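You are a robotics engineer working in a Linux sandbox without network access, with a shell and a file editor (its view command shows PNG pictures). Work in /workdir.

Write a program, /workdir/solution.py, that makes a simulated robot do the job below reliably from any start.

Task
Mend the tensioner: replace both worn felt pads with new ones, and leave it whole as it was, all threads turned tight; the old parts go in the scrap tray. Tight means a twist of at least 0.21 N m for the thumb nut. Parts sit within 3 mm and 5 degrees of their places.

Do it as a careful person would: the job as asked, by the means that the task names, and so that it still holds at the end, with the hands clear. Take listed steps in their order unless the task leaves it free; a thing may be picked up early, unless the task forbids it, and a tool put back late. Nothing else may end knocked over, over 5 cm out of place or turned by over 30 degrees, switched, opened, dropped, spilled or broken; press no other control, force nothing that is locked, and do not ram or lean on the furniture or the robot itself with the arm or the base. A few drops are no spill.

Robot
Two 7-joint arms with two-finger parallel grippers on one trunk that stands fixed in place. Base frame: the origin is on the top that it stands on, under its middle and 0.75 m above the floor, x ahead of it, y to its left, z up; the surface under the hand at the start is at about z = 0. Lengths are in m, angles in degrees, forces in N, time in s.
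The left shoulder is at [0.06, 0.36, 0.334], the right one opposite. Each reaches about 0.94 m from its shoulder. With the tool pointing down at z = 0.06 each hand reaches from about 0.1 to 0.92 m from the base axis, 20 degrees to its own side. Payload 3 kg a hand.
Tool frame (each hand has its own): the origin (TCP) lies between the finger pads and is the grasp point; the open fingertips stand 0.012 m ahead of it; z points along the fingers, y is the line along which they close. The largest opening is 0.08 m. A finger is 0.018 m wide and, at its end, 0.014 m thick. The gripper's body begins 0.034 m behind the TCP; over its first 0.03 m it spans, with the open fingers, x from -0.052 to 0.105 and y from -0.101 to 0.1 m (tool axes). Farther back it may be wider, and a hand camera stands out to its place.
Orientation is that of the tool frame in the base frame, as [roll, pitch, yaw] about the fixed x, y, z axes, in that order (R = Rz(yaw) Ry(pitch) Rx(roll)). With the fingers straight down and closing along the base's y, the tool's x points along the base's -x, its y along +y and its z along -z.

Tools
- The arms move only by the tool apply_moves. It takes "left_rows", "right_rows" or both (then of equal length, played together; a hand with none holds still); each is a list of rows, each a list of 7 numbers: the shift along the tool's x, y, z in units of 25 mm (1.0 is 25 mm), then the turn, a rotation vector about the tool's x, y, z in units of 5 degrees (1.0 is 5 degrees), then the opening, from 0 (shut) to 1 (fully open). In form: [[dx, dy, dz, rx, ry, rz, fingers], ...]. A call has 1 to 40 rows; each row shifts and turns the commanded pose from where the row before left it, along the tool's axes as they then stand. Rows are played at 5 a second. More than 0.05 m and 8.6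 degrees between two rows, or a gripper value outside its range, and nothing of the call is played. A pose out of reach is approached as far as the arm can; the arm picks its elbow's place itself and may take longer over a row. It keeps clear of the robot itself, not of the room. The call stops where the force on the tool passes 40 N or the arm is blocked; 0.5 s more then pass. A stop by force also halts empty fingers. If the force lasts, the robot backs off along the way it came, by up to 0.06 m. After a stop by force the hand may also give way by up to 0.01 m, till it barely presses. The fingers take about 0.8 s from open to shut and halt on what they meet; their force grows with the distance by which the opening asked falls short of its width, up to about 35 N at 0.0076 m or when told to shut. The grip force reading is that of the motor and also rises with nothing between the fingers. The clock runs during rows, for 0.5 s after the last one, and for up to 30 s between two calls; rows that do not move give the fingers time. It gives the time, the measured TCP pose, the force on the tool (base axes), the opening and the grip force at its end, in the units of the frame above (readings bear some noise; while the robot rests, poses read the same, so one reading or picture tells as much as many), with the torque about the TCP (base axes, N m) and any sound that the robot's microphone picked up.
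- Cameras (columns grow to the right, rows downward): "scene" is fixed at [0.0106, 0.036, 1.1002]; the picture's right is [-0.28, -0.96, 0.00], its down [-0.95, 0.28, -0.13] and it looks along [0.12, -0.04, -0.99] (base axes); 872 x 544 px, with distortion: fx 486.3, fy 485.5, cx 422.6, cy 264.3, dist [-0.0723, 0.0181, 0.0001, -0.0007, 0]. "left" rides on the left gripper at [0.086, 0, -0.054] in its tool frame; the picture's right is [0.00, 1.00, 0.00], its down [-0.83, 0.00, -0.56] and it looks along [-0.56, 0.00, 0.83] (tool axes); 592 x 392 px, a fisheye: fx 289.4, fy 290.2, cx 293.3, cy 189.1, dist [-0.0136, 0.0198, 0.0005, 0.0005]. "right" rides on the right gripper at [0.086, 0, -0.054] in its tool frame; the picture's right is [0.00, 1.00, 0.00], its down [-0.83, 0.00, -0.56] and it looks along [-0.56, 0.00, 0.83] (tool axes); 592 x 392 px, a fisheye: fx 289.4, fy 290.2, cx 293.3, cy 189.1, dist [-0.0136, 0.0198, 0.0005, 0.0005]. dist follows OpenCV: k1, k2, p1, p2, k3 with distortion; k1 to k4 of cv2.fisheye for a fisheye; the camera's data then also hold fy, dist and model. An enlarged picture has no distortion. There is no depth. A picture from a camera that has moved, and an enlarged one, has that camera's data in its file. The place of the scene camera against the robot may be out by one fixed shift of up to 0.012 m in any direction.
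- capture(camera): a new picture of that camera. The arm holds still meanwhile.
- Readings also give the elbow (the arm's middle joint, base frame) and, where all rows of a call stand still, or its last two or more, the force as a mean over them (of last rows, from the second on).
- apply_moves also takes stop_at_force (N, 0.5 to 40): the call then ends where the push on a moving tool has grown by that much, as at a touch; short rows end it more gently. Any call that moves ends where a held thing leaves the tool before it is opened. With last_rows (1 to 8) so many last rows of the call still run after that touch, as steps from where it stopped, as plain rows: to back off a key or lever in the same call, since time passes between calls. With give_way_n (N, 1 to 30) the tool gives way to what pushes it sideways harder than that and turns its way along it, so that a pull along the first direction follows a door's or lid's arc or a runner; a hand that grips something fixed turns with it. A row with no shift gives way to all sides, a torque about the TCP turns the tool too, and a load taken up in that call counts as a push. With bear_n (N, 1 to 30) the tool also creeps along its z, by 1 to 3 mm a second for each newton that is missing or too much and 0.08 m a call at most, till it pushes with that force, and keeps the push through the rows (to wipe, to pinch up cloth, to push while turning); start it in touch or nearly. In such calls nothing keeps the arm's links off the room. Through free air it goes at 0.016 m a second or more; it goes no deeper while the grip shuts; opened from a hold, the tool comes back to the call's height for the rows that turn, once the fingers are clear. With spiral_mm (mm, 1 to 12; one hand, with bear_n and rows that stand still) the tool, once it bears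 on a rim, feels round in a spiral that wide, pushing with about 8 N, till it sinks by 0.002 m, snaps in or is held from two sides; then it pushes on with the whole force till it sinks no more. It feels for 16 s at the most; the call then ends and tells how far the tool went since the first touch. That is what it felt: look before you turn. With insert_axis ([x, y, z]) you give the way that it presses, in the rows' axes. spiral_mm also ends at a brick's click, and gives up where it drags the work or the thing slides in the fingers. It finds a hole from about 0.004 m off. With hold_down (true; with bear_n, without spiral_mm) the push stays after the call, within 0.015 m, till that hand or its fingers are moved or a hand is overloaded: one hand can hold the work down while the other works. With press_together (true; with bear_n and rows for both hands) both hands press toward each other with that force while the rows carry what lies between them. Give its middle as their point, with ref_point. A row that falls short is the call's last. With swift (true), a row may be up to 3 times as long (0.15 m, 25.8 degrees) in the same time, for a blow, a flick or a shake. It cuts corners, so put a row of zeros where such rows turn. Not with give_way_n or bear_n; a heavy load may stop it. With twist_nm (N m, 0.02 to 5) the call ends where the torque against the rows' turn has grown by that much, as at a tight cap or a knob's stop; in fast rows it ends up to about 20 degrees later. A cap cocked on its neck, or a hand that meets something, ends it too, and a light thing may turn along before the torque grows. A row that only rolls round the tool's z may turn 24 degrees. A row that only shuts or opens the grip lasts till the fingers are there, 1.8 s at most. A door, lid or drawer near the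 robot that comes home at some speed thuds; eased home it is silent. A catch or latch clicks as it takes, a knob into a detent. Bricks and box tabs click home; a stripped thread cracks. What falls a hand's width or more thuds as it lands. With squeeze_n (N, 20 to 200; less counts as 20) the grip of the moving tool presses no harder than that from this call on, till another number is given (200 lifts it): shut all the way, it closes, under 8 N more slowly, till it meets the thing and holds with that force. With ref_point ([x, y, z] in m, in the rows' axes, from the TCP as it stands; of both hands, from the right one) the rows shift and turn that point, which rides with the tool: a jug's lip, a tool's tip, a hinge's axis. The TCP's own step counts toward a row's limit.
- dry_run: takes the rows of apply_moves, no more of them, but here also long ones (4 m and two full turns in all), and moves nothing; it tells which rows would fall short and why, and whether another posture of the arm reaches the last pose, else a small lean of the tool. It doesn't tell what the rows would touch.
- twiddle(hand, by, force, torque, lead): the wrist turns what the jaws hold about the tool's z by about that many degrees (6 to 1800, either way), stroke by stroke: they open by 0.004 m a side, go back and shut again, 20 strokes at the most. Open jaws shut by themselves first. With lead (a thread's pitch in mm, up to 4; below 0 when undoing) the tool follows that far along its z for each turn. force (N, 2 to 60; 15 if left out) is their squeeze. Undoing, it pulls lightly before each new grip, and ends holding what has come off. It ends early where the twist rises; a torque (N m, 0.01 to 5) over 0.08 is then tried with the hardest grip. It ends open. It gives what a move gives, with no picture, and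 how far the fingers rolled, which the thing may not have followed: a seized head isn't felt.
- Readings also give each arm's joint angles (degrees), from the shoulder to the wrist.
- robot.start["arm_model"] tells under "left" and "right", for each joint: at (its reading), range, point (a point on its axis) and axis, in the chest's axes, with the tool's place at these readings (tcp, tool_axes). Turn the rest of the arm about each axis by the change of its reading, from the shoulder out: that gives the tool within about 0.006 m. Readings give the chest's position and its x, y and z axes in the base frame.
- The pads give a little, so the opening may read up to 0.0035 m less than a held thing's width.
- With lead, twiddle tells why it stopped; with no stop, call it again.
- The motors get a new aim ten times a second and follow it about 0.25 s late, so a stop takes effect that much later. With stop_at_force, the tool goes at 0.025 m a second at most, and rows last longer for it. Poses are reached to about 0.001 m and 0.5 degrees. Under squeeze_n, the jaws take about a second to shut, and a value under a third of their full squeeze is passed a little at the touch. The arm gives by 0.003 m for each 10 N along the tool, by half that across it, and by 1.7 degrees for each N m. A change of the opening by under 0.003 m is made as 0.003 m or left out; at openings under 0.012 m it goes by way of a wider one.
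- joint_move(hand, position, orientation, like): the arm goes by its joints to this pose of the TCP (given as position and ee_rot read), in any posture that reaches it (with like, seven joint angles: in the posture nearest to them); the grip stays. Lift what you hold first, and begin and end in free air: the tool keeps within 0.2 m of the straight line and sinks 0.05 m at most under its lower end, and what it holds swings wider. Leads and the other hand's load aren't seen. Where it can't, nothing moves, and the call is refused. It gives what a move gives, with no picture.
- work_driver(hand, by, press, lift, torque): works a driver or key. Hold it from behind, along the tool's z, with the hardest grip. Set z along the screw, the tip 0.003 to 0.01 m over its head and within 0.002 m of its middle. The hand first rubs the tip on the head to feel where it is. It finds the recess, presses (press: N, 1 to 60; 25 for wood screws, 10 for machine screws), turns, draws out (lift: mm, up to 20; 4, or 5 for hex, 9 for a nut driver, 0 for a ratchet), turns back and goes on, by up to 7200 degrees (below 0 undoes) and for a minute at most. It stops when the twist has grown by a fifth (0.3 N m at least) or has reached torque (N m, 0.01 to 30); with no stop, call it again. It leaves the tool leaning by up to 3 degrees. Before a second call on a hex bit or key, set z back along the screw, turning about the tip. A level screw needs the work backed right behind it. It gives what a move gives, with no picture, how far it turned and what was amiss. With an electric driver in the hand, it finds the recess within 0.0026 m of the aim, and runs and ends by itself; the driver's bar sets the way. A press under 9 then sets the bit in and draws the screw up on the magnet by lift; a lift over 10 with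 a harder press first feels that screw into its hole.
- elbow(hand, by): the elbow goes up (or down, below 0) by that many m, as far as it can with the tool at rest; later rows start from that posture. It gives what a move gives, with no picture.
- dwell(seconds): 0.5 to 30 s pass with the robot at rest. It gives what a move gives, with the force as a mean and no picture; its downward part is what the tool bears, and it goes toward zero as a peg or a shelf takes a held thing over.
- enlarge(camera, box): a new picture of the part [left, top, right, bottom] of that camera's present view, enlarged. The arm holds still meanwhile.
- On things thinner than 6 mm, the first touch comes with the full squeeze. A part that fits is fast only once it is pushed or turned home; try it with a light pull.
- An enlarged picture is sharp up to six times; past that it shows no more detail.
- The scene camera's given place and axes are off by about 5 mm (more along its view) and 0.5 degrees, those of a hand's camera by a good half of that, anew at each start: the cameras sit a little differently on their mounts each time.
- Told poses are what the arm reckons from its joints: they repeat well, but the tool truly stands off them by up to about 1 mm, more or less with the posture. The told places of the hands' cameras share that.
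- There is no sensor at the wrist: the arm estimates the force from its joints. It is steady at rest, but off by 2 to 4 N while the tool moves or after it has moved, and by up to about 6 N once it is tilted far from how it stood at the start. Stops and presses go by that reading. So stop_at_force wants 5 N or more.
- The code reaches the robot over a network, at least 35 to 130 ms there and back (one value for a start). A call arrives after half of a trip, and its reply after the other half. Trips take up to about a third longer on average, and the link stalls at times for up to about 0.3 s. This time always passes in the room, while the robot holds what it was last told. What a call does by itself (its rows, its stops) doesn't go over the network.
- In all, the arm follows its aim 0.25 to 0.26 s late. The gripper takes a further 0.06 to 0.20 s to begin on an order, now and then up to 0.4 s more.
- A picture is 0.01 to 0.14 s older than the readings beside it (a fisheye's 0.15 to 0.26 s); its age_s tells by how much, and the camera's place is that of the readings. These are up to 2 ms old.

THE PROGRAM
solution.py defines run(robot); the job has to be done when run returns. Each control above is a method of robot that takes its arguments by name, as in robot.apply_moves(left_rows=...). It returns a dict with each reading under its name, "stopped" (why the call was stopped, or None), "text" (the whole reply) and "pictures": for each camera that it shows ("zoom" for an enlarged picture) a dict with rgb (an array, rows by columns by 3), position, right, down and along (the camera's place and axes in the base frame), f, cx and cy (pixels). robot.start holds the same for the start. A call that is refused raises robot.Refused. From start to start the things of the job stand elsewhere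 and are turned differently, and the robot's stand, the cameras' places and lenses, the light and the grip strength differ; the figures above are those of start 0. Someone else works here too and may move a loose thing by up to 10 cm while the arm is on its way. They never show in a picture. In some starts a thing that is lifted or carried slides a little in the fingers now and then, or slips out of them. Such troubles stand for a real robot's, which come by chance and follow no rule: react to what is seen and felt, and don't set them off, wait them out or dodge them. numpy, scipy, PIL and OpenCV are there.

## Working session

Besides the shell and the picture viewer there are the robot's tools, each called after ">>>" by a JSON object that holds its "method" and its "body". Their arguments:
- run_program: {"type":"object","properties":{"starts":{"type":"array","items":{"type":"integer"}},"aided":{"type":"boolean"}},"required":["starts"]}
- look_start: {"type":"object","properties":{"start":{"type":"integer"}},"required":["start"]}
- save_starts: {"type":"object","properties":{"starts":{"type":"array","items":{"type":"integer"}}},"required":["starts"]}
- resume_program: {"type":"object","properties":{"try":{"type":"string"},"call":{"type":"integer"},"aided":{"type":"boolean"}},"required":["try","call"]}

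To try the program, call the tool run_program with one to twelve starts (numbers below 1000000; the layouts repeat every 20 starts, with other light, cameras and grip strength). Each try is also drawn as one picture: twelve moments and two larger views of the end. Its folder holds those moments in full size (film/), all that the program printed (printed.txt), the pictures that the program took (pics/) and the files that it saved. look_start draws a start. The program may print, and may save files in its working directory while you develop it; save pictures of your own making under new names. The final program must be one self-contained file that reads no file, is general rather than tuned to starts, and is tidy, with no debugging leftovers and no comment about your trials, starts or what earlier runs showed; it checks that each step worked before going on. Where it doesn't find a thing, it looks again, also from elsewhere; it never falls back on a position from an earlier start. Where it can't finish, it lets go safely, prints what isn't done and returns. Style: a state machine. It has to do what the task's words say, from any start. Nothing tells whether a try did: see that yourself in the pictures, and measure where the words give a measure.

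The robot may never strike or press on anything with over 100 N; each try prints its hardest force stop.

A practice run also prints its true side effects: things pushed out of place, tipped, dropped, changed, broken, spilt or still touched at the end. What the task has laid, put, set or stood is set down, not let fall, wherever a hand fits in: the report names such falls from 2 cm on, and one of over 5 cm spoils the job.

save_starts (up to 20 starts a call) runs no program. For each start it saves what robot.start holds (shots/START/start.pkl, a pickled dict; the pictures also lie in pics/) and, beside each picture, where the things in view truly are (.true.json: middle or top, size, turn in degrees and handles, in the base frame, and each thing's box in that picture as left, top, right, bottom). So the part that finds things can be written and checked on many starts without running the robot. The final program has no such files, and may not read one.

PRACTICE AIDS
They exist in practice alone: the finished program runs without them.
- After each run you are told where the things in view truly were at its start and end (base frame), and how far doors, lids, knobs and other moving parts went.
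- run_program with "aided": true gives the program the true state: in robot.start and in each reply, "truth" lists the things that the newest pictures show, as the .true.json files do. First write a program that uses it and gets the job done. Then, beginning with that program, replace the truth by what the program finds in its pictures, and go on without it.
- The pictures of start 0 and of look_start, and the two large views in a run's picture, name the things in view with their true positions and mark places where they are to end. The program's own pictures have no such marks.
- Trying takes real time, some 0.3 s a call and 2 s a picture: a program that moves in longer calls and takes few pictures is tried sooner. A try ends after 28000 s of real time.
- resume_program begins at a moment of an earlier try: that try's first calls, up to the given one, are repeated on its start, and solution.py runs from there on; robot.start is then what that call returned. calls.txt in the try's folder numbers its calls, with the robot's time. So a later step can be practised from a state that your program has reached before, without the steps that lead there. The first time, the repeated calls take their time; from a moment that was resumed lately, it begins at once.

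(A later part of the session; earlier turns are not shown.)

```bash
cd /workdir; cat dev/src/50_job.py
```

```text
# ---------------------------------------------------------------------------------------------
# The job
# ---------------------------------------------------------------------------------------------

LOOKOUTS = [Stance(np.array(point), heading, pitch) for point, heading, pitch in (
    ([0.36, -0.20, 0.36], -90, 12), ([0.27, 0.10, 0.31], -90, 12), ([0.24, 0.24, 0.31], -90, 20),
    ([0.22, 0.12, 0.31], 0, 12), ([0.24, 0.10, 0.31], -200, 20), ([0.40, -0.25, 0.31], -200, 12),
    ([0.36, -0.15, 0.31], -20, 12))]
LEFT_ARM_AWAY = dict(position=[0.367, 0.419, 0.832], orientation=[-173.0, 8.9, -179.1],
                     like=[60, -8, -60, 35, 0, 140, 0])

TO_UNDO, OFF, TO_TIGHTEN, TIGHT = 'to undo', 'off', 'to tighten', 'tight'
HALF_TURNS = 13                 # from where a nut's thread takes until it is home
LEAD = 0.000625                 # of half a turn
UNDO_FROM, TIGHTEN_FROM = -160, 20
LEAST_TWIST, AMPLE_TWIST = 0.27, 0.45
SURE = 0.38
PATIENCE, MOST_STEPS = 20, 200


class Job:
    """The state machine. Each state is a method that returns the next state."""

    def __init__(self, robot):
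        self.robot, self.arm, self.left_arm = robot, Arm(robot, 'right'), Arm(robot, 'left')
        self.bench, self.mount, self.mat = Bench(), np.zeros(6), None
        self.site = self.tray = None        # the frames of the guard in its place, and of the tray
        self.stack = list(WORN_STACK)
        self.nuts, self.half_turns = [TO_UNDO, TO_UNDO], [HALF_TURNS, HALF_TURNS]
        self.idle_twist = []
        self.loose, self.scrap = [], []     # parts on the bench; poses of pads in the tray's frame
        self.refuted, self.taken = [], []   # parts that were not there; places found occupied
        self.held = self.hold = None        # the kind in the hand, and its frame in the tool's
        self.doubts = False                 # whether the last hold could not be made out
        self.astray = None                  # the part to be searched for if the step fails
        self.views, self.tour = [], iter(LOOKOUTS)
        self.resume = self.make_room

    def run(self):
        state, troubles = self.make_room, 0
        for _ in range(MOST_STEPS):
            try:
                state = state()
            except (Trouble, self.robot.Refused) as trouble:
                print(f'Trouble in {state.__name__}: {trouble}')
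                state, troubles = self.recover, troubles + 1
            if state is None:
                return
            if troubles > PATIENCE:
                break
        self.give_up()

    # ----- states: getting ready

    def make_room(self):
        left = self.left_arm
        left.move(left.stance.at_height(0.45), replace(left.stance, p=np.array([0.46, 0.40, 0.68])))
        self.resume = self.survey
        self.robot.joint_move(hand='left', **LEFT_ARM_AWAY)
        self.arm.move(self.arm.stance.at_height(0.42), replace(LOOKOUTS[0].at_height(0.42), heading=-135))
        return self.survey

    def survey(self):
        """Find the tensioner by its guard, seen alike from two places."""
        views = []
        for lookout in LOOKOUTS:
            self.arm.move(lookout)
            views.append(self.look())
            guard = find_guard(views[-1])
            if guard and may_reach(over := Stance(guard.at_height(HIGH).p + [-0.02, 0.03, 0], -90, 12)):
                self.arm.move(over)
                views.append(self.look())
                if (again := find_guard(views[-1])) and apart(guard.p, again.p) < 0.025:
                    self.site, self.views = again.facing(-90), views
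                    return self.measure
        raise Trouble('the tensioner is not in sight')

    def measure(self):
        """Look at the guard from all round, for its exact place and the camera's."""
        views = []
        for swing, z in ((0, 0.22), (-80, 0.13), (0, 0.12), (80, 0.13)):
            self.arm.move(Stance(self.site.at_height(z).p, self.site.yaw + swing))
            views.append(self.look())
        mount, site = calibrate(views, self.site, studs_with_nuts)
        if min(support(view, GUARD, site, studs_with_nuts(site)) for view in views) < 0.75:
            raise Trouble('the guard could not be measured')
        self.mount, self.site = mount, site
        for view in [*self.views, views[0]][::-1]:
            view.camera = view.told.nudged(mount)
            self.note_tray(view)
            self.note(view, NEW_PAD)
        self.resume = self.decide
        return self.decide

    def decide(self):
        if self.held is WORN_PAD and self.holds_level():
            return self.discard
        if self.held is not None:
            if self.held is not self.wanted or not self.holds_squarely():
                return self.set_aside
            return self.start_nut if self.held is NUT else self.fit_part
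        if self.astray is not None:
            return self.search
        if not all(part.lies_on_mat for part in self.loose):
            return self.fetch
        if TO_UNDO in self.nuts:
            return self.undo_nut
        if TO_TIGHTEN in self.nuts:
            return self.tighten_nut
        if self.wanted is not None:
            return self.fetch
        return self.lift_off if self.stack != MENDED_STACK[:len(self.stack)] else self.inspect

    # ----- states: taking apart

    def undo_nut(self):
        stud = self.nuts.index(TO_UNDO)
        self.reach_nut(stud, UNDO_FROM)
        for _ in range(HALF_TURNS + 8):
            self.grip_nut(stud, UNDO_FROM)
            self.arm.move(replace(self.arm.stance, heading=UNDO_FROM + 180), swing=22.5)
            self.half_turns[stud] = max(-1, self.half_turns[stud] - 1)
            if self.half_turns[stud] < 0 and self.arm.feel(self.arm.height + 0.008, 8, 0.002, slack=0.01):
                self.nuts[stud], self.held, self.hold = OFF, NUT, plain_hold(NUT)
                self.rise()
                return self.set_aside
        raise Trouble('a thumb nut does not come off')

    def lift_off(self):
        part = Part(self.stack[-1], self.seat(self.stack))
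        self.go(Grasp().stance(part).at_height(TRAVEL))
        self.stack.pop()
        self.astray = part
        if not self.sits(self.look(), part, bare_studs(self.site)):
            raise Trouble(f'the {part.kind.name} is not seen on the stack')
        self.take(part, Grasp())
        return self.decide

    def set_aside(self):
        """Put the held part down on the mat, as nearly flat and upright as the hand can."""
        kind, room, here = self.held, self.room(whole=True), self.arm.stance
        leeway = 0.006 if self.measure_hold() else 0.02
        slope, _ = righted(kind, Part(kind, here.frame @ self.hold).slope(here.heading) - here.pitch)
        yaws = [here.heading, *range(-270, 90, 45)] if kind is NUT else (-90, -180, 0)
        places = (Part.lying(kind, pose.p, pose.yaw, slope).pose
                  for pose in parking_places(kind, yaws, self.site, room, self.loose))
        way, goal = self.plan(room, (self.stance_on(pose, 0.0) for pose in places))
        self.arm.move(*way)
        self.put_down(goal, leeway)
        if abs(slope) < 3:
            self.astray = Part(kind, Frame.level(*self.astray.pose.p[:2], kind.height, self.astray.pose.yaw))
            if self.sight(self.astray):
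                self.loose.insert(0, self.astray)
                self.astray = None
        return self.decide

    def discard(self):
        if self.tray is None and not self.look_about(self.note_tray):
            raise Trouble('the scrap tray is nowhere in sight')
        tray = self.tray
        floors = [TRAY_FLOOR + level * WORN_PAD.height for level in range(len(self.scrap) + 1)]
        way, goal = self.plan(self.room(), starmap(self.stance_on, tray_places(tray, floors)))
        self.arm.move(*way)
        if not self.note_tray(self.look()):
            if not self.look_about(self.note_tray):
                raise Trouble('the scrap tray is nowhere in sight')
            return self.discard
        if apart(self.tray.p, tray.p) > 0.004 or abs(wrap(self.tray.yaw - tray.yaw)) > 3:
            return self.discard
        self.put_down(goal, 0.012)
        view, pad = self.look(), self.astray.pose
        self.note_tray(view)
        for seen in patches(view, WORN_PAD, pad.p[2]):
            if self.astray and apart(seen.p, pad.p) < 0.015 and self.in_tray(seen):
                self.scrap.append(self.tray.inverse() @ seen)
                self.astray = None
        return self.decide

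    # ----- states: putting together

    def fetch(self):
        """Pick up a part that has fallen awkwardly, or else the one that is wanted next."""
        part = self.sought
        if part is None:
            return self.comb
        room = self.room(but=part)
        options = ((grasp, grasp.stance(part)) for grasp in grasps(part))
        options = {stance: grasp for grasp, stance in options if stance.opening <= WIDE_OPEN}
        try:
            way, goal = self.plan(room, (goal for goal in options if room.takes(goal, opening=part.kind.width)))
        except Trouble:
            return self.shove
        self.arm.move(*way)
        grasp, planned = options[goal], part.pose
        for reach in (0.012, 0.016) if part.lies_on_mat else ():
            seen = self.sight(part)
            if not seen or apart(part.pose.p, planned.p) > reach or abs(wrap(part.pose.yaw - planned.yaw)) > 8:
                self.arm.move(way[-1])
                if not seen:
                    self.loose.remove(part)
                    self.astray = part
                return self.decide
            self.arm.move(grasp.stance(part).raised(NEAR))
        self.loose.remove(part)
        self.take(part, grasp)
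        return self.decide

    def fit_part(self):
        """Lower the held part over the studs."""
        kind = self.held
        seat = self.seat([*self.stack, kind])
        above = seat.at_height(STUD_TOP + kind.height + 0.012)
        self.go(self.stance_for(seat).at_height(TRAVEL))
        self.arm.move(self.stance_for(above))
        if not self.is_held_well():
            self.rise()
            return self.set_aside
        self.arm.settle(self.stance_for(above))
        home = self.stance_for(seat).p[2]
        for _ in range(3):
            if self.arm.feel(home - (0.0005 if kind.soft else 0.004), shift=0.002):
                break
            if self.arm.height < home + 0.002:
                break
            self.arm.feel_round(8, 3)
        if self.arm.height > home + 0.003:
            raise Trouble(f'the {kind.name} does not go down on the studs')
        self.let_go()
        self.arm.feel(STUD_TOP + 0.014, 10, 0.005)
        self.arm.move(Grasp().stance(Part(kind, seat)).at_height(TRAVEL))
        if not self.sits(self.look(), Part(kind, seat), bare_studs(self.site)):
            raise Trouble(f'the {kind.name} does not sit in its place')
        self.stack.append(kind)
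        self.astray = None
        return self.decide

    def start_nut(self):
        stud = self.nuts.index(OFF)
        seat = Frame.level(*studs(self.site)[stud][:2], NUT_TOP + HALF_TURNS * LEAD, TIGHTEN_FROM)
        self.go(self.stance_for(seat).at_height(TRAVEL))
        if not self.is_held_well():
            return self.set_aside
        goal = self.stance_for(seat)
        self.arm.settle(goal.raised(0.015))
        if self.arm.feel(goal.p[2] - 0.006, shift=0.002):
            raise Trouble('the thumb nut met no stud')
        if self.arm.height > goal.p[2] + 0.004:
            self.arm.feel_round(6, 3)
        if self.arm.height > goal.p[2] + 0.004:
            raise Trouble('the thumb nut does not go onto its stud')
        self.let_go()
        self.nuts[stud], self.half_turns[stud], self.astray = TO_TIGHTEN, 0, None
        return self.tighten_nut

    def tighten_nut(self):
        stud = self.nuts.index(TO_TIGHTEN)
        self.reach_nut(stud, TIGHTEN_FROM)
        twist = 0.0
        for _ in range(HALF_TURNS + 10):
            self.grip_nut(stud, TIGHTEN_FROM)
            end = replace(self.arm.stance, heading=TIGHTEN_FROM - 180)
            if self.half_turns[stud] < HALF_TURNS - 2 and not self.arm.play([end], swing=22.5, twist_nm=0.3):
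                self.idle_twist.append(self.arm.read('moment')[2])
            else:
                twist = self.turn_by_feel(end)
            if twist >= LEAST_TWIST:
                break
            self.half_turns[stud] += self.arm.stance.heading < end.heading + 90
        if twist < LEAST_TWIST or self.half_turns[stud] < HALF_TURNS - 4:
            self.nuts[stud], self.half_turns[stud] = TO_UNDO, min(self.half_turns[stud], HALF_TURNS)
            raise Trouble('a thumb nut does not come home tight on its thread')
        print(f'A thumb nut is tight, at {twist:.2f} N m.')
        self.nuts[stud] = TIGHT
        self.rise()
        return self.decide

    def inspect(self):
        self.go(Stance(self.site.at_height(TRAVEL).p, self.site.yaw))
        if not self.sits(self.look(), Part(GUARD, self.site), studs_with_nuts(self.site)):
            raise Trouble('the guard is not seen in its place')
        self.go(LOOKOUTS[0])
        print('The tensioner is mended.')

    # ----- states: when something has gone wrong

    def recover(self):
        if self.resume != self.decide:
            self.arm.move(self.arm.stance.at_height(max(HIGH, self.arm.stance.p[2])))
            return self.resume
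        self.arm.rest()
        if not self.grips(self.held):
            self.let_go()
        self.rise()
        return self.decide if self.held is None else self.set_aside

    def search(self):
        """Find out where a part has got to."""
        lost, self.astray = self.astray, None
        part = self.locate(lost)
        if part is None:
            self.refuted.append(lost)
            raise Trouble(f'the {lost.kind.name} is not near where it was')
        self.enter(part)
        return self.decide

    def comb(self):
        """Look all over the bench for the part that is wanted: from afar, and then spot by spot."""
        kind = self.wanted
        if self.look_about(lambda view: self.note(view, kind, 0.25)):
            self.astray = self.loose.pop() if kind is NUT else None     # which may lie upside down
            return self.decide
        spots = lattice((0.08, 0.26, 0.44), np.arange(-0.54, 0.55, 0.18), [kind.height])
        for spot in sorted(spots, key=lambda spot: apart(spot, self.site.p)):
            if part := self.locate(Part(kind, Frame.level(*spot))):
                self.enter(part)
                return self.decide
        print(f'The {kind.name} is nowhere on the bench.')
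        return self.give_up

    def shove(self):
        """Bring a part that the fingers cannot get round into the open."""
        noted = self.sought
        self.loose.remove(noted)
        part = self.locate(noted)
        if part is None:
            self.refuted.append(noted)
            return self.decide
        if apart(part.middle, noted.middle) > 0.01:
< truncated lines 329-376 >
...:
        return [Part(WORN_PAD, self.tray @ pose) for pose in self.scrap]

    def enter(self, part):
        """Enter a part that has been found: on the studs, in the tray, or loose."""
        kind, seat = part.kind, self.seat([*self.stack, part.kind])
        stud = int(np.argmin([apart(part.pose.p, stud) for stud in studs(self.site)]))
        if kind is NUT and part.tilt < 1 and apart(part.pose.p, studs(self.site)[stud]) < 0.004:
            self.nuts[stud], self.half_turns[stud] = TO_TIGHTEN if self.stack == MENDED_STACK else TO_UNDO, 0
        elif kind is not NUT and part.is_level and np.linalg.norm(part.pose.p - seat.p) < 0.004:
            self.stack.append(kind)
        elif kind is WORN_PAD and self.tray and self.in_tray(part.pose):
            self.scrap.append(self.tray.inverse() @ part.pose)
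        else:
            self.loose.insert(0, part)

    def seat(self, stack):
        """The pose of the top part of a stack."""
        return self.site.at_height(PEDESTAL_TOP + sum(kind.height for kind in stack))

    def room(self, but=None, whole=False):
        """The room on the bench without one of the parts, or as it will be with the tensioner whole."""
        state = () if whole else (self.stack, [nut != OFF for nut in self.nuts])
        boxes = tensioner_boxes(self.site, *state) + (tray_boxes(self.tray) if self.tray else [])
        boxes += [box_of(part) for part in self.loose + self.scrapped if part is not but]
        return Room(self.bench, boxes + self.taken * whole, [box_of(but)] if but else [])

    def in_tray(self, pose):
        return bool(Box(self.tray, TRAY.length, TRAY.width).covers(pose.apply(skin(WORN_PAD))).all())

    def grips(self, kind):
        """Whether the fingers are shut on something about as wide as a part of this kind."""
        return (kind is not None and 0.6 * kind.width < self.arm.read('opening') < kind.width + 0.008
                and self.arm.read('finger_force') > 1.0)

    @property
    def slide(self):
        """How the held part is off a plain hold."""
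        return plain_hold(self.held).inverse() @ self.hold

    def holds_level(self):
        return self.slide.angle < 32 and abs(self.slide.R[2, 1]) < 0.1

    def holds_squarely(self):
        squeezed = self.held.soft and self.arm.stance.opening == 0
        return (abs(self.slide.p[0]) < 0.006 and abs(self.slide.p[2]) < 0.003 and not squeezed
                and Part(self.held, self.slide).tilt < 4)

    def stance_for(self, pose):
        """How the hand must stand for the part that it holds to have a pose."""
        tool = pose @ self.hold.inverse()
        return Stance.of(tool, self.arm.stance.opening, natural_heading(tool.p))

    def stance_on(self, pose, floor):
        """The same, at the height at which the part, or else the hand, comes down on a floor."""
        stance = self.stance_for(pose)
        lowest = [stance.frame.apply(points)[:, 2].min() - clearance for points, clearance in (
            (self.hold.apply(skin(self.held)), 0), (finger_points(self.held.width + 0.01), FINGER_CLEARANCE + 0.0002),
            (PALM, PALM_CLEARANCE + 0.0002))]
        return stance.raised(floor - min(lowest))

    # ----- looking

    def look(self):
        self.arm.rest()
        picture = self.robot.capture(camera='right')['pictures']['right']
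        if self.mat is None:
            self.mat = mat_colour(View(picture, self.mount, (1, 1, 1)))
        view = View(picture, self.mount, self.mat)
        if self.held is not PLATE:      # which mirrors the mat
            self.bench.add(view)
        return view

    def look_about(self, finds):
        """Look from one place after another until a picture shows what is sought. Returns whether one did."""
        for lookout in self.tour:
            way = self.route(self.room(), replace(lookout, opening=self.arm.stance.opening if self.held else WIDE_OPEN))
            if way:
                self.arm.move(*way)
                if finds(self.look()):
                    return True
        self.tour, self.refuted = iter(LOOKOUTS), []
        return False

    def note(self, view, kind, least=0.5):
        """Remember what may be loose parts of a kind. Returns whether there were new ones."""
        count = len(self.loose)
        for guess in patches(view, kind, kind.height):
            known = any(apart(guess.p, part.pose.p) < 0.02 for part in self.loose + self.scrapped + self.refuted)
            if not known and apart(guess.p, self.site.p) > 0.035 and self.bench.lies_open(kind, guess):
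                pose = snap_level(view, kind, guess, 0.008)
                if support(view, kind, pose) > least:
                    self.loose.append(Part(kind, pose))
        return len(self.loose) > count

    def note_tray(self, view):
        tray = find_tray(view, self.tray)
        self.tray = tray or self.tray
        return tray is not None

    def sight(self, part):
        """Bring the pose of a part on the mat up to date. Returns whether it is still there."""
        view = self.look()
        pose = snap_level(view, part.kind, part.pose, 0.012)
        if not is_there(view, part.kind, pose):
            return False
        part.pose = pose
        return True

    def locate(self, part):
        """Look from all sides round the place where a part was. Returns it as it now lies, or None."""
        spot = part.middle
        for _ in range(2):
            views, room = [], self.room(but=part)
            headings = natural_heading(spot) + np.arange(-120, 121, 60)
            for heading in headings[::1 if self.arm.stance.heading < headings[2] else -1]:
                if way := next(filter(None, (self.route(room, stance) for stance in lookouts(spot, heading))), None):
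                    self.arm.move(*way)
                    views.append(self.look())
            if len(views) < 2:
                return None
            pose, sureness = Search(views, part.kind, spot, self.room(but=part)).run()
            if apart(pose.p, spot) < (0.08 if sureness > SURE else 0.03):
                break
            spot = pose.p
        found = at_rest(part.kind, pose)
        alike = not found.lies_on_mat or any(is_there(view, found.kind, snap_level(view, found.kind, found.pose, 0.003))
                                             for view in views)
        return found if sureness > SURE and alike else None

    def sits(self, view, part, uprights):
        """Whether a part is seen in its place on the studs."""
        pose = vote(view, part.kind, part.pose, (0.0015, 0.0015, 0, 0, 0, 1.5), uprights)
        pose = fit(view, part.kind, pose, (0.001, 0.001, 0.001, 0, 0, 1), uprights)
        return support(view, part.kind, pose, uprights) > 0.55

    def measure_hold(self):
        """See how the part sits in the fingers. Returns whether that could be told."""
        view, kind, tool = self.look(), self.held, self.arm.frame
        if not self.grips(kind):
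            raise Trouble(f'the {kind.name} has left the fingers')
        if self.slide.angle > 45:
            return False
        if kind.soft:       # which is squeezed, and may stay a little askew
            kind = replace(kind, width=min(self.arm.read('opening'), kind.width))
        pose = vote(view, kind, tool @ self.hold, (0.011, 0, 0.004, 0, 8, 6 * kind.soft))
        spin = 0 if kind is NUT else 2 if kind.soft else 0.3
        pose = fit(view, kind, pose, (0.002, 0.0004, 0.002, 0.3, 2, spin))
        if support(view, kind, pose) < 0.6:
            return False
        self.hold = tool.inverse() @ pose
        return True

    def is_held_well(self):
        """If the hold cannot be made out, the part is taken anew once; after that feel has to do."""
        self.doubts = not self.measure_hold() and not self.doubts
        return not self.doubts and self.holds_squarely()

    # ----- doing

    def fits(self, room, stance, winding=140):
        load = (self.hold.apply(skin(self.held)), self.held.width + 0.01) if self.held else ()
        return may_reach(stance, winding) and room.takes(stance, *load)

    def route(self, room, goal, below=(), kinds=(low_ways, high_ways)):
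        """A free way in reach to a stance, from which the hand can go on to those below."""
        here, hub = self.arm.stance, self.site.at_height(TRAVEL).p
        if not all(self.fits(room, stance) for stance in (*below[::-1], goal)):
            return None
        for ways in kinds:
            free = (way for way in ways(here, goal, hub) if all(
                self.fits(room, stance, 160) if ways is low_ways else may_reach(stance, 160)
                for stance in steps(here, way, 0.02, 10)))
            for way in islice(free, 3):
                hitch = self.arm.hitch([*way, *below])
                if hitch is None:
                    return way
                if 'no clear posture' in hitch:
                    return None
        return None

    def plan(self, room, goals):
        """One of the first of these low stances that can be reached, and the way to its hover.

        What slips out on a high way bounces far, so a low way to a worse stance is preferred.
        """
        goals = (goal for goal in goals if self.fits(room, goal) and not self.arm.balked_at(goal))
        while batch := list(islice(goals, 12)):
            for ways, goal in product((low_ways, high_ways), batch):
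                if way := self.route(room, hover_over(goal), (goal.raised(NEAR), goal), [ways]):
                    return way, goal
        raise Trouble('there is no room for the hand')

    def go(self, goal):
        way = self.route(self.room(), goal)
        if way is None:
            raise Trouble('there is no free way')
        self.arm.move(*way)

    def rise(self):
        """Go up to the height for travel, by feel as long as the fingers are among things."""
        if not self.arm.feel(max(self.arm.stance.p[2], min(self.arm.stance.p[2] + 0.025, 0.105)), 15, 0.005):
            raise Trouble('the hand is caught')
        self.arm.move(self.arm.stance.at_height(max(TRAVEL, self.arm.stance.p[2])), shift=0.015)

    def shut(self, part):
        """Shut the fingers on a part. Returns whether they hold it.

        To pinch felt they start from close by, and again if they have overshot.
        """
        if not (part.kind.soft and part.is_level):
            self.arm.fingers(0.0)
            return self.grips(part.kind)
        for gap in (0.003, 0.004, 0.0025, 0.005):
            self.arm.fingers(part.kind.width + gap)
            self.arm.fingers(pinch(part.kind))
            self.arm.rest()
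            if 1.8 < self.arm.read('finger_force') < 7:
                break
        return self.grips(part.kind)

    def take(self, part, grasp):
        """Shut the fingers on a part and lift it, slowly as long as it may be on the studs."""
        kind, goal, self.astray = part.kind, grasp.stance(part), part
        self.arm.settle(goal.raised(NEAR))
        if not self.arm.feel(goal.p[2], 8) and self.arm.height > goal.p[2] + 0.003:
            raise Trouble(f'the fingers met something over the {kind.name}')
        if not self.shut(part):
            raise Trouble(f'the fingers did not shut on the {kind.name}')
        self.held, self.hold = kind, grasp.hold(part)
        self.tour, self.refuted = iter(LOOKOUTS), []
        self.bench.clear(box_of(part))
        on_studs = apart(goal.p, self.site.p) < 0.06
        if not self.arm.feel(max(goal.p[2] + 0.02, (STUD_TOP + 0.025) * on_studs), 15, 0.004):
            raise Trouble(f'the {kind.name} is caught')
        self.arm.move(replace(hover_over(goal), opening=self.arm.stance.opening), shift=0.02)
        if not self.grips(kind):
            raise Trouble(f'the {kind.name} has left the fingers')

    def put_down(self, goal, leeway):
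        kind = self.held
        self.arm.move(goal.raised(NEAR), shift=0.02)
        self.arm.feel(goal.p[2] - (0.0005 if kind.soft else 0.004))
        if self.arm.height > goal.p[2] + leeway:
            self.taken.append(box_of(Part(kind, self.arm.frame @ self.hold)))
            raise Trouble(f'something lies where the {kind.name} was to go')
        self.let_go()
        goal = replace(goal, opening=self.arm.stance.opening)
        self.arm.move(goal.raised(NEAR), hover_over(goal), shift=0.02)

    def let_go(self):
        """Open the fingers a little. What they held is astray until it has been seen again."""
        opening = self.arm.read('opening')
        if self.held is not None:
            self.astray, opening = Part(self.held, self.arm.frame @ self.hold), max(opening, self.held.width)
        self.held = self.hold = None
        self.arm.fingers(min(WIDE_OPEN, opening + 0.01))

    def nut_stance(self, stud, heading):
        z = NUT_TOP + NUT.grip_height + max(0, HALF_TURNS - self.half_turns[stud]) * LEAD
        return Stance(np.array([*studs(self.site)[stud][:2], z]), heading, opening=NUT.width + 0.01)

    def reach_nut(self, stud, heading):
        goal = self.nut_stance(stud, heading)
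        if np.linalg.norm(goal.p - self.arm.stance.p) > 0.008:
            self.go(goal.at_height(TRAVEL))
            self.arm.settle(goal.raised(0.025))
            if not self.arm.feel(goal.p[2], 8, 0.005):
                self.miss_nut(stud)

    def grip_nut(self, stud, heading):
        """Open, swing back to the start of a stroke, and shut on the nut."""
        here, start = self.arm.stance, self.nut_stance(stud, heading)
        self.arm.move(replace(here, opening=start.opening), replace(start, heading=here.heading), start, start,
                      replace(start, opening=0.0), swing=22.5)
        if abs(self.arm.read('opening') - NUT.width) > 0.004:
            self.miss_nut(stud)

    def miss_nut(self, stud):
        if self.half_turns[stud] < 3:       # so loose that it may have come off
            self.nuts[stud], self.astray = OFF, Part(NUT, Frame.level(*studs(self.site)[stud]))
        raise Trouble('the fingers did not get hold of a thumb nut')

    def turn_by_feel(self, end):
        """Turn a nut on in small steps. Returns the twist at which it came to bear, or 0.

        With a weak grip the fingers ride over the knurl, and so open a little, before the twist is ample.
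        The reading has an offset, so the twist is taken as its fall when the fingers open.
        """
        idle = np.median(self.idle_twist or [0.0])
        twists, narrowest = [], self.arm.read('opening')
        for stance in steps(self.arm.stance, [end], 0.01, 6):
            self.arm.move(stance)
            twists.append(self.arm.read('moment')[2])
            narrowest = min(narrowest, self.arm.read('opening'))
            rides, peak = self.arm.read('opening') > narrowest + 0.0004, max(twists[-4:])
            if peak - idle > (LEAST_TWIST if rides else AMPLE_TWIST):
                self.arm.fingers(NUT.width + 0.01)
                return peak - self.arm.read('moment')[2]
        return 0.0


def run(robot):
    Job(robot).run()
```

```bash
cd /workdir; sed -n 322,380p dev/src/50_job.py; cat dev/src/45_plan.py
```

```text
        noted = self.sought
        self.loose.remove(noted)
        part = self.locate(noted)
        if part is None:
            self.refuted.append(noted)
            return self.decide
        if apart(part.middle, noted.middle) > 0.01:
            self.enter(part)
            return self.decide
        room, strokes = self.room(but=part), {}
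        for options in (pushes, drags):
            strokes.update(islice((stroke for stroke in options(part, room)
                                   if all(self.fits(room, stance) for stance in stroke)), 120))
        self.astray = part
        way, start = self.plan(room, strokes)
        self.arm.move(*way, start.raised(NEAR))
        on_top = box_of(part).covers(start.p)
        if self.arm.feel(start.p[2] - 0.008 * on_top) != on_top:
            self.arm.play([strokes[start].at_height(self.arm.stance.p[2] - 0.002 * on_top)], 0.004, stop_at_force=20)
            self.bench.clear(box_of(part))
        self.arm.balks.append(start)    # in case that it has not helped
        self.rise()
        return self.search

    def give_up(self):
        try:
            if self.held is not None:
                self.rise()
                self.set_aside()
        except (Trouble, self.robot.Refused):
            self.arm.play([self.arm.stance.at_height(0.012)], 0.004, stop_at_force=6)
        self.arm.fingers(min(WIDE_OPEN, self.arm.read('opening') + 0.02))
        self.arm.play([self.arm.stance.at_height(HIGH)])
        print(f'Not finished. On the studs: {", ".join(kind.name for kind in self.stack) or "nothing"}; '
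              f'thumb nuts: {" and ".join(self.nuts)}; worn pads in the tray: {len(self.scrap)} of 2.')

    # ----- what is known

    @property
    def wanted(self):
        """The kind of part to be brought next, if any."""
        if self.stack.count(WORN_PAD) + len(self.scrap) < 2:
            return WORN_PAD
        if self.stack == MENDED_STACK:
            return NUT if OFF in self.nuts else None
        return MENDED_STACK[len(self.stack)] if self.stack == MENDED_STACK[:len(self.stack)] else None

    @property
    def sought(self):
        """The loose part to be picked up next, if one is known."""
        fallen = [part for part in self.loose if not part.lies_on_mat]
        return next(iter(fallen + [part for part in self.loose if part.kind is self.wanted]), None)

    @property
    def scrapped(self):
        return [Part(WORN_PAD, self.tray @ pose) for pose in self.scrap]

    def enter(self, part):
        """Enter a part that has been found: on the studs, in the tray, or loose."""
# ---------------------------------------------------------------------------------------------
# Choosing grasps, places and ways
# ---------------------------------------------------------------------------------------------

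TRAVEL = 0.12       # TCP height for carrying parts about
HIGH = 0.31         # TCP height from which the hand clears all on the bench
NEAR = 0.035        # the last of a descent goes by feel
LEAST_PITCH, MOST_PITCH = -25, 60


def plain_hold(kind):
    """The frame of a part in the tool frame when it is held squarely by its middle."""
    return Frame(kind.grip_height * UP, turn('x', 180))


def pinch(kind):
    """Felt is only pinched, since it binds on the studs when squeezed hard."""
    return kind.width - 0.0018


@dataclass(frozen=True)
class Grasp:
    """A way to take hold of a part: off its middle, askew to it, with the hand leant."""
    along: float = 0.0
    skew: float = 0.0
    pitch: float = 0.0
    flip: float = 0.0
    depth: float = 0.0      # lower than on a part that lies flat
    play: float = 0.016     # between the open fingers and the part

    def offset(self, part, heading):
        """From the part's middle to the point between the fingers."""
        slope = np.radians(part.slope(part.bearing + self.flip))
        return self.along * (np.cos(slope) * direction(heading) + np.sin(slope) * UP)

    def stance(self, part):
        kind, bearing = part.kind, part.bearing + self.flip
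        skew, pitch = np.radians([abs(self.skew), abs(self.pitch)])
        dip = 0.012 * (np.cos(pitch) - 1) + 0.009 * np.sin(pitch)
        rise = kind.grip_height - kind.middle[2] + dip - self.depth
        point = part.middle + self.offset(part, bearing) + rise * UP
        opening = kind.width / np.cos(skew) + 0.018 * np.tan(skew) + self.play
        return Stance(point, wrap(bearing + self.skew, natural_heading(point)), self.pitch, 0.0, opening)

    def hold(self, part):
        """The part's frame in the tool frame once the fingers have shut and squared it."""
        stance, bearing = self.stance(part), part.bearing + self.flip
        shift = self.offset(part, bearing) - self.offset(part, stance.heading) * np.cos(np.radians(self.skew / 1.5))
        return stance.frame.inverse() @ Part.lying(part.kind, part.middle + shift, stance.heading,
                                                   part.slope(bearing)).pose

    def bites(self, kind):
        """Whether the fingers can close on both long sides of a part."""
        skew = np.radians(abs(self.skew))
        spread = (kind.width / 2 + 0.009 * np.sin(skew)) * np.tan(skew) + 0.009 * np.cos(skew)
        return kind is NUT or abs(self.along) + spread < kind.length / 2 + 0.001

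    def awkwardness(self, part):
        set_down, at_last = righted(part.kind, part.slope(part.bearing + self.flip) - self.pitch)
        depth = abs(self.depth - (0 if part.is_level else 0.005))
        return (abs(self.along) / 0.012 + abs(self.skew) / 12 + abs(self.pitch) / 8 + self.flip / 400
                + depth / 0.002 + (0.016 - self.play) / 0.004 + abs(at_last) / 2 + abs(wrap(set_down - at_last)) / 7)


def righted(kind, lean):
    """The slope at which to set down a part that slopes by lean in an upright hand, and that at which it will rest.

    The hand cannot lean far enough to right a nut that is upside down, but it can stand it on its rim.
    """
    for aim, slack in ((0, 25), (90, 12), (-90, 12), (180, 25)) if kind is NUT else ((0, 90),):
        slope = wrap(lean + np.clip(wrap(aim - lean), LEAST_PITCH, MOST_PITCH))
        if abs(wrap(slope - aim)) <= slack:
            return slope, aim
    return lean, 180


def grasps(part):
    """All ways to take a part that lies loose, the plainest first."""
    if part.kind is NUT:
        alongs, skews, flips = [0], [0], range(0, 360, 15)
        if not part.is_level:
            skews, flips = (0, 12, -12), (0, 180)
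    else:
        alongs, skews = (0, 0.012, -0.012, 0.024, -0.024, 0.035, -0.035), (0, 15, -15, 30, -30, 45, -45)
        flips = (0, 180) if part.tilt < 55 else ()
    depths, plays = ([0], [0.016]) if part.lies_on_mat else ((0.005, 0.002, 0, -0.002, -0.004), (0.016, 0.008))
    options = product(alongs, skews, (0, 10, -10, 19, -19, LEAST_PITCH, 30, 40), flips, depths, plays)
    biting = [grasp for grasp in starmap(Grasp, options) if grasp.bites(part.kind)]
    return sorted(biting, key=lambda grasp: grasp.awkwardness(part))


def shifts_into_open(part, room):
    """Free shifts of a part, each with the bearing of the face to push on; the most helpful first."""
    body = part.pose.apply(skin(part.kind)) + 0.003 * UP
    openness = np.minimum(0.04, room.openness(0.005)) + np.minimum(0.15, room.openness(0.1))
    free = [(far * direction(face + slant), face)
            for far, face, slant in product((0.07, 0.035), part.bearing + np.arange(0, 360, 90), (0, 25, -25))
            if all(room.has(body + near * direction(face + slant), -0.003) for near in np.arange(far, 0.015, -0.015))]
    return sorted(free, key=lambda option: -openness[room.bench.cells(body + option[0])].mean())


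def pushes(part, room):
    """Strokes of the shut fingers, as (start, end), that push a part from behind."""
    box = box_of(part)
    for (shift, face), pitch, z in product(shifts_into_open(part, room), (0, -20, 20), (0.016, 0.028)):
        ahead, sideways = direction(face), round((face - part.bearing) / 90) % 2
        back = np.array([*part.middle[:2], z]) - ahead * ((box.width if sideways else box.length) / 2 + 0.02)
        asides = (0, 0.03, -0.03) if sideways and part.kind is not NUT else (0,)
        for aside, swing in product(asides, (0, 90, 180, 270, 45, 135, 225, 315)):
            point = back + aside * direction(part.bearing)
            start = Stance(point, wrap(face + swing, natural_heading(point)), pitch, 0.0, 0.0)
            if z - 0.009 < box.pose.p[2]:
                yield start, replace(start, p=point + shift + 0.008 * ahead)


def drags(part, room):
    """Strokes of the shut fingers that slide felt by its top."""
    shifts = shifts_into_open(part, room)[:1] if part.kind.soft and part.is_level else ()
    for (shift, _), pitch, along, swing in product(shifts, (0, -20, 20), (0, 0.025, -0.025), range(-135, 136, 15)):
        point = part.pose.apply([along, 0, 0.014])
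        start = Stance(point, natural_heading(point) + swing, pitch, 0.0, 0.0)
        yield start, replace(start, p=point + shift)


def parking_places(kind, yaws, site, room, others):
    """Poses on the bare mat from which a part is easily taken again.

    The best lie near the tensioner, but in the open and away from the other loose parts.
    """
    spots = lattice(np.arange(0.12, 0.6, 0.015), np.arange(-0.45, 0.4, 0.015), [kind.height])
    spots = spots[[0.34 < apart(spot, SHOULDER) < 0.68 for spot in spots]]
    cost = np.linalg.norm(spots - site.p, axis=1) - 2.5 * np.minimum(0.17, room.openness(0.1)[room.bench.cells(spots)])
    for part in others:
        wish = 0.16 if part.kind is NEW_PAD else 0.08
        cost += 2 * np.maximum(0, wish - np.linalg.norm(spots - part.pose.p, axis=1))
    for elbow_room, spot, yaw in product((0.03, 0.01), spots[np.argsort(cost)], yaws):
        pose = Frame.level(*spot, yaw)
        again = Grasp().stance(Part(kind, pose))
        if room.has(pose.apply(footprint(kind, elbow_room)) + 0.001 * UP) and may_reach(again) and all(
                room.takes(replace(again, p=again.p + 0.4 * elbow_room * direction(way))) for way in (0, 90, 180, 270)):
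            yield pose


def tray_places(tray, floors):
    """Poses in the tray for a pad, each with the height of what it will rest on; the plainest first.

    The tray may stand too near the shoulder for an upright hand, so the pad may also be tipped.
    """
    def awkwardness(option):
        floor, _, across, along, roll, pitch, _ = option
        return floor, abs(roll) + 1.6 * abs(pitch) - 400 * abs(across) + 200 * abs(along)

    options = product(floors, (0, 90), (0.023, -0.023, 0.012, -0.012, 0), (0, 0.012, -0.012),
                      (0, 8, -8, 14, -14, 20, -20), (0, 10, -10, 20, -20, 30), (0, 180))
    for floor, yaw, across, along, roll, pitch, flip in sorted(options, key=awkwardness):
        pose = tray.facing(-90) @ Frame.level(0, 0, 0, yaw) @ Frame.level(along, across, 0, flip)
        yield pose @ Frame(np.zeros(3), turn('xy', [roll, -pitch])), floor


def low_ways(here, goal, hub):
    """Ways to a stance: straight, round a corner, or by way of the tensioner, which is the hub.

    The hand rather does not turn over the tensioner, where whatever slips out would hit an edge.
    """
    inner, outer = sorted((here.p, goal.p), key=lambda point: apart(point, hub))
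    corners = [np.array([a[0], b[1], max(TRAVEL, min(a[2], b[2]))]) for a, b in ((inner, outer), (outer, inner))]
    if apart(inner, hub) < 0.06 < apart(outer, hub):
        yield [replace(here, p=outer), replace(goal, p=outer), goal]
    yield [goal]
    for via in (*corners, hub):
        yield [replace(here, p=via), replace(goal, p=via), goal]
        yield [Stance(via, goal.heading, opening=goal.opening), goal]
        yield [Stance(via, here.heading, opening=goal.opening), goal]


def high_ways(here, goal, hub):
    """Ways up and over everything on the bench."""
    up, over = here.at_height(max(HIGH, here.p[2])), goal.at_height(max(HIGH, goal.p[2]))
    yield [up, over, goal]
    yield [up, Stance(hub, -90, opening=goal.opening).at_height(HIGH), over, goal]


def lookouts(spot, heading):
    """Stances with a heading from which the hand's camera sees a spot, the best first."""
    for aside, z in ((0, 0.15), (0, 0.22), (0.06, 0.15), (0.06, 0.22), (0.11, 0.22), (0.11, HIGH)):
        for way in range(0, 360, 60 if aside else 360):
            shift = (0.03 + 0.3 * aside) * direction(heading) + aside * direction(way)
            yield Stance(np.array([*spot[:2], z]) + shift, heading)


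def hover_over(goal):
    """Where the hand waits above a stance: straight up at first, then back along its lean."""
    near, axis = goal.raised(NEAR), goal.frame.R[:, 2]
    return replace(near, p=near.p + axis * max(0.0, TRAVEL - near.p[2]) / axis[2])
```

```bash
cd /workdir; cat dev/src/30_arm.py dev/src/40_bench.py
```

```text
# ---------------------------------------------------------------------------------------------
# Moving
# ---------------------------------------------------------------------------------------------

SHOULDER = np.array([0.06, -0.36, 0.334])
WIDE_OPEN = 0.08


class Trouble(Exception):
    """A step did not go as it should."""


@dataclass(frozen=True, eq=False)
class Stance:
    """How the hand stands: pointing down with the tool's x along heading, leant by pitch and roll.

    The heading is not wrapped, so that it also tells how far the wrist is wound.
    """
    p: np.ndarray
    heading: float
    pitch: float = 0.0
    roll: float = 0.0
    opening: float = WIDE_OPEN

    @staticmethod
    def of(frame, opening, near):
        roll, pitch, yaw = Rotation.from_matrix(frame.R).as_euler('xyz', degrees=True)
        return Stance(frame.p, wrap(yaw, near), -pitch, wrap(roll - 180), opening)

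    @property
    def angles(self):
        return np.array([self.heading, self.pitch, self.roll])

    @property
    def frame(self):
        return Frame(self.p, turn('xyz', [180 + self.roll, -self.pitch, self.heading]))

    @property
    def wrist(self):
        return self.frame.apply([0, 0, -0.207])

    def at_height(self, z):
        return replace(self, p=np.array([self.p[0], self.p[1], z]))

    def raised(self, rise):
        return replace(self, p=self.p + rise * UP)

    def toward(self, goal, share):
        angles = self.angles + share * (goal.angles - self.angles)
        return Stance(self.p + share * (goal.p - self.p), *angles, goal.opening)


def steps(start, path, shift, swing):
    """The stances on the way from start through those of a path, no farther apart than given."""
    for goal in path:
        count = max(np.linalg.norm(goal.p - start.p) / shift, np.abs(goal.angles - start.angles).sum() / swing)
        count = max(1, int(np.ceil(count - 1e-6)))
        yield from (start.toward(goal, (k + 1) / count) for k in range(count))
        start = goal


def natural_heading(point):
    """The middle of the wrist's range for work at a point."""
    return np.degrees(np.arctan2(point[1] - SHOULDER[1], point[0] - SHOULDER[0])) - 135


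def may_reach(stance, winding=140):
    """A quick test that keeps the wrist off the wall, and spares the robot's own where it is sure to fail."""
    wrist = stance.wrist
    wound = stance.heading - natural_heading(wrist)
    if wrist[2] < 0.17 and abs(wound + 45) > 50:    # a low wrist clears the bench only pointing inward
        return False
    clears_wall = max(stance.p[0], wrist[0]) < BENCH[1] - 0.14
    return clears_wall and 0.265 < apart(wrist, SHOULDER) < 0.82 and abs(wound) < winding


class Arm:
    """One arm. It keeps track of the commanded stance, from which all rows count."""

    def __init__(self, robot, side):
        self.robot, self.side, self.reading = robot, side, robot.start
        self.stance = Stance.of(self.frame, self.read('opening'), -180)
        self.balks = []     # stances that it did not get to

    def read(self, name):
        return self.reading[f'{self.side}_{name}']

    @property
    def frame(self):
        return Frame(np.array(self.read('position')), turn('xyz', self.read('ee_rot')))

    @property
    def height(self):
        return self.read('position')[2]

    def rows(self, stances):
        rows = []
        for before, after in zip([self.stance, *stances], stances):
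            change = before.frame.inverse() @ after.frame
            spin = Rotation.from_matrix(change.R).as_rotvec(degrees=True)
            rows.append(np.round([*change.p / 0.025, *spin / 5, min(1.0, after.opening / WIDE_OPEN)], 6).tolist())
        return {f'{self.side}_rows': rows}

    def hitch(self, path):
        """What would keep the arm from going through the stances of a path, or None."""
        rows = self.rows(list(steps(self.stance, path, 0.08, 30))[:40])
        return self.robot.dry_run(**rows).get(f'{self.side} hand would fall short')

    def play(self, path, shift=0.04, swing=8.0, **options):
        """Go through the stances of a path. Returns why the arm stopped early, or None."""
        ahead, alarms = list(steps(self.stance, path, shift, swing)), 0
        while ahead:
            stances, ahead, opening = ahead[:40], ahead[40:], self.read('opening')
            self.reading = self.robot.apply_moves(**self.rows(stances), **options)
            stop = self.reading['stopped']
            error = stances[-1].frame.inverse() @ self.frame
            if not stop and 'bear_n' not in options:
                if np.linalg.norm(error.p) < 0.008 and error.angle < 4:
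                    self.stance = stances[-1]
                    continue
                stop = 'the arm fell short'
            misses = [stance.frame.inverse() @ self.frame for stance in stances]
            row = int(np.argmin([np.linalg.norm(miss.p) + miss.angle / 300 for miss in misses]))
            self.stance = Stance.of(self.frame, stances[row].opening, stances[row].heading)
            still_holds = self.read('finger_force') > 2 and abs(self.read('opening') - opening) < 0.002
            if not (stop and 'left the tool' in stop and still_holds and alarms < 3):
                return stop
            ahead, alarms = list(steps(self.stance, stances[row:] + ahead, shift, swing)), alarms + 1
        return None

    def move(self, *path, **options):
        stop = self.play(path, **options)
        if stop:
            self.balks += [path[-1]] * ('left the tool' not in stop)
            raise Trouble(stop)

    def balked_at(self, stance):
        return any(apart(stance.p, balk.p) < 0.1 and np.abs(stance.angles - balk.angles).sum() < 5
                   for balk in self.balks)

    def settle(self, goal):
        """Go to a stance and take out what the reading shows it to be off."""
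        self.move(goal)
        for _ in range(4):
            error = goal.frame.inverse() @ self.frame
            if np.linalg.norm(error.p) < 0.0009 and error.angle < 0.8:
                break
            self.stance = goal.toward(Stance.of(self.frame, goal.opening, goal.heading), 0.65)
            self.move(goal)

    def feel(self, z, force=6.0, shift=0.003, slack=0.006):
        """Go straight up or down to a height. Returns False if the tool met something first.

        The force reading jumps now and then, so a touch more than slack short of that height
        counts only if it comes again.
        """
        start, touched = self.stance, np.inf
        while stop := self.play([start.at_height(z)], shift, stop_at_force=force):
            if 'the force on the tool' not in stop:
                raise Trouble(stop)
            self.stance = start.at_height(self.height)
            if abs(self.height - z) < slack or abs(self.height - touched) < 0.002:
                return False
            touched = self.height
        return True

    def feel_round(self, force, radius_mm):
        """Press down and circle until what the hand holds sinks."""
        self.play([self.stance] * 3, bear_n=force, spiral_mm=radius_mm)

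    def fingers(self, opening):
        self.play([replace(self.stance, opening=opening)])

    def rest(self):
        self.play([self.stance])


# ---------------------------------------------------------------------------------------------
# Room on the bench
# ---------------------------------------------------------------------------------------------

TALL = 0.28
PALM_CLEARANCE, FINGER_CLEARANCE = 0.006, 0.001
NO_LOAD = np.zeros((0, 3))
PALM = np.vstack([lattice(np.linspace(-0.027, 0.027, 5), np.linspace(-0.102, 0.102, 19), [-0.035]),
                  lattice([-0.034, 0.034], np.linspace(-0.104, 0.104, 9), [-0.06, -0.1]),
                  lattice(np.linspace(0.07, 0.105, 4), np.linspace(-0.03, 0.03, 5), [-0.041]),
                  lattice([0.05, 0.12], [-0.03, 0, 0.03], [-0.075]),
                  lattice([-0.065, 0, 0.065], [-0.065, 0, 0.065], [-0.12, -0.17, -0.22, -0.29])])
ROUND_WRIST = np.vstack([arc(0, -0.06, radius, 0, 360, 24)[0] for radius in (0.05, 0.1, 0.15)])


def finger_points(opening):
    """Points on the skin of the fingers, in the tool frame."""
    tip = lattice([-0.009, 0, 0.009], opening / 2 + np.array([0, 0.007, 0.014]), [0.012])
    link = lattice([-0.01, 0.01], [opening / 2], [0]) + np.array([[[0, 0.02, -0.008]], [[0, 0.032, -0.02]]])
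    finger = np.vstack([tip, *link])
    return np.vstack([finger, finger * [1, -1, 1]])


def footprint(kind, grown=0.0):
    """Points over the bottom of a rectangle round a part, in the part's frame."""
    xs, ys = (np.linspace(-half, half, int(half / 0.005) + 2)
              for half in (kind.length / 2 + grown, kind.width / 2 + grown))
    return lattice(xs, ys, [-kind.height])


def skin(kind):
    """Points over a part's surface, in its own frame."""
    if kind is NUT:
        rings = (0, 0.015), (NUT.boss - NUT.height, 0.015), (-NUT.height, 0.008)
        return np.vstack([arc(0, z, radius, 0, 360, 16)[0] for z, radius in rings])
    return np.vstack([footprint(kind), footprint(kind) + kind.height * UP])


@dataclass(frozen=True, eq=False)
class Box:
    """Something that stands on the bench, given by the middle of its top and its extent."""
    pose: Frame
    length: float
    width: float

    def covers(self, points, margin=0.0):
        local = np.abs(self.pose.inverse().apply(points))
        return (local[..., 0] < self.length / 2 + margin) & (local[..., 1] < self.width / 2 + margin)


LEFT_FOOT = Box(Frame.level(0.02, 0.36, TALL), 0.22, 0.13)


def box_of(part):
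    frame = Frame.level(*part.middle[:2], 0, part.bearing)
    points = (frame.inverse() @ part.pose).apply(skin(part.kind))
    return Box(frame.at_height(points[:, 2].max()), *2 * np.abs(points[:, :2]).max(0))


def boxes_at(pose, sizes):
    return [Box((pose @ Frame.level(x, y, 0)).at_height(top), length, width) for x, y, top, length, width in sizes]


def tensioner_boxes(site, stack=MENDED_STACK, with_nuts=(True, True)):
    """Base, its tabs, spool, pedestal, the parts of the stack, and the studs or their nuts."""
    sizes = [(0, 0.0485, BASE_TOP, 0.140, 0.177), (0, 0, 0.008, 0.186, 0.030),
             (0, 0.085, 0.088, 0.076, 0.076), (0, 0, PEDESTAL_TOP, 0.090, 0.030)]
    for kind in stack:
        sizes.append((0, 0, sizes[-1][2] + kind.height, kind.length, kind.width))
    for x, with_nut in zip((STUD_OFFSET, -STUD_OFFSET), with_nuts):
        sizes.append((x, 0, 0.09, NUT.width, NUT.width) if with_nut else (x, 0, STUD_TOP, 0.008, 0.008))
    return boxes_at(site, sizes)


def tray_boxes(tray):
    """Floor and walls."""
    x, y = (TRAY.length - TRAY_WALL) / 2, (TRAY.width - TRAY_WALL) / 2
    return boxes_at(tray, [(0, 0, TRAY_FLOOR, TRAY.length, TRAY.width),
                           *[(side * x, 0, TRAY.height, TRAY_WALL, TRAY.width) for side in (-1, 1)],
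                           *[(0, side * y, TRAY.height, TRAY.length, TRAY_WALL) for side in (-1, 1)]])


class Bench:
    """How tall things on the bench can be at most: space through which the mat was seen is free."""
    CELL = 0.005

    def __init__(self):
        self.grid = ground_grid(0.0, self.CELL)
        self.heights = np.full(self.grid.shape[:2], TALL, np.float32)

    def add(self, view):
        bare = bare_mat(view)
        for z in (0.0, 0.03, 0.06, 0.09, 0.13, 0.18):
            pixels, told = plan_pixels(view, self.grid + z * UP)
            free = cv2.erode(told * cv2.remap(bare, np.float32(pixels), None, cv2.INTER_NEAREST), np.ones((3, 3)))
            self.heights[(free > 0) & (self.heights > z)] = z

    def clear(self, box):
        """Forget a low thing that has been taken away."""
        self.heights[box.covers(self.grid, 0.02) & (self.heights < 0.07)] = 0

    def lies_open(self, kind, pose):
        """Whether there is room round a part, as there is not round a picture of one."""
        rim = footprint(kind, 0.018)
        rim = rim[~Box(Frame.level(0, 0, 0), kind.length, kind.width).covers(rim, 0.012)]
        return np.mean(self.heights[self.cells(pose.apply(rim))] < 0.07) > 0.5

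    def cells(self, points):
        index = np.rint((points[..., :2] - self.grid[0, 0, :2]) / self.CELL).astype(int)
        return tuple(np.moveaxis(np.clip(index, 0, np.array(self.heights.shape) - 1), -1, 0))


class Room:
    """The free space over a bench on which these boxes stand; ignored ones are about to be moved."""

    def __init__(self, bench, boxes, ignored=()):
        self.bench, self.boxes = bench, boxes
        heights = bench.heights.copy()
        for box in [*boxes, *ignored]:
            heights[box.covers(bench.grid, 0.018)] = 0
        by_robot = LEFT_FOOT.covers(bench.grid, 0.07) | (bench.grid[..., 0] < -0.02)
        heights[by_robot] = 0       # the arm keeps clear of the robot by itself
        heights[LEFT_FOOT.covers(bench.grid)] = TALL
        heights = cv2.morphologyEx(heights, cv2.MORPH_OPEN, np.ones((3, 3)))
        self.heights = cv2.dilate(heights, np.ones((3, 3)))

    def has(self, points, margin=0.004):
        if (points[:, 2] < self.heights[self.bench.cells(points)]).any():
            return False
        for box in self.boxes:
            low = points[points[:, 2] < box.pose.p[2]]
            if len(low) and box.covers(low, margin).any():
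                return False
        return True

    def takes(self, stance, load=NO_LOAD, opening=None):
        """Whether the hand fits in here, together with the points of its load."""
        tool, fingers = stance.frame, finger_points(stance.opening if opening is None else opening)
        if stance.wrist[2] < 0.18 and not self.has(stance.wrist + ROUND_WRIST):
            return False
        return (self.has(tool.apply(PALM) - PALM_CLEARANCE * UP)
                and self.has(tool.apply(fingers) - FINGER_CLEARANCE * UP, 0.002)
                and self.has(tool.apply(load) + 0.004 * UP))

    def is_solid(self, points):
        """Which points lie within a box or something tall."""
        solid = self.heights[self.bench.cells(points)] > 0.1
        for box in self.boxes:
            solid |= box.covers(points) & (points[..., 2] < box.pose.p[2] - 0.001)
        return solid

    def gaps_under(self, points):
        """How far points lie over the mat or the top of a box; below 0 if they are a little sunk into it."""
        gaps = points[..., 2]
        for box in self.boxes:
            over = points[..., 2] - box.pose.p[2]
            gaps = np.where(box.covers(points, -0.004) & (over > -0.01), np.minimum(gaps, over), gaps)
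        return gaps

    def openness(self, height):
        """For each cell, the distance to the nearest thing that is taller than this."""
        free = self.heights < height
        for box in self.boxes:
            free &= ~box.covers(self.bench.grid) | (box.pose.p[2] < height)
        return cv2.distanceTransform(np.uint8(free), cv2.DIST_L2, 5) * self.bench.CELL
```

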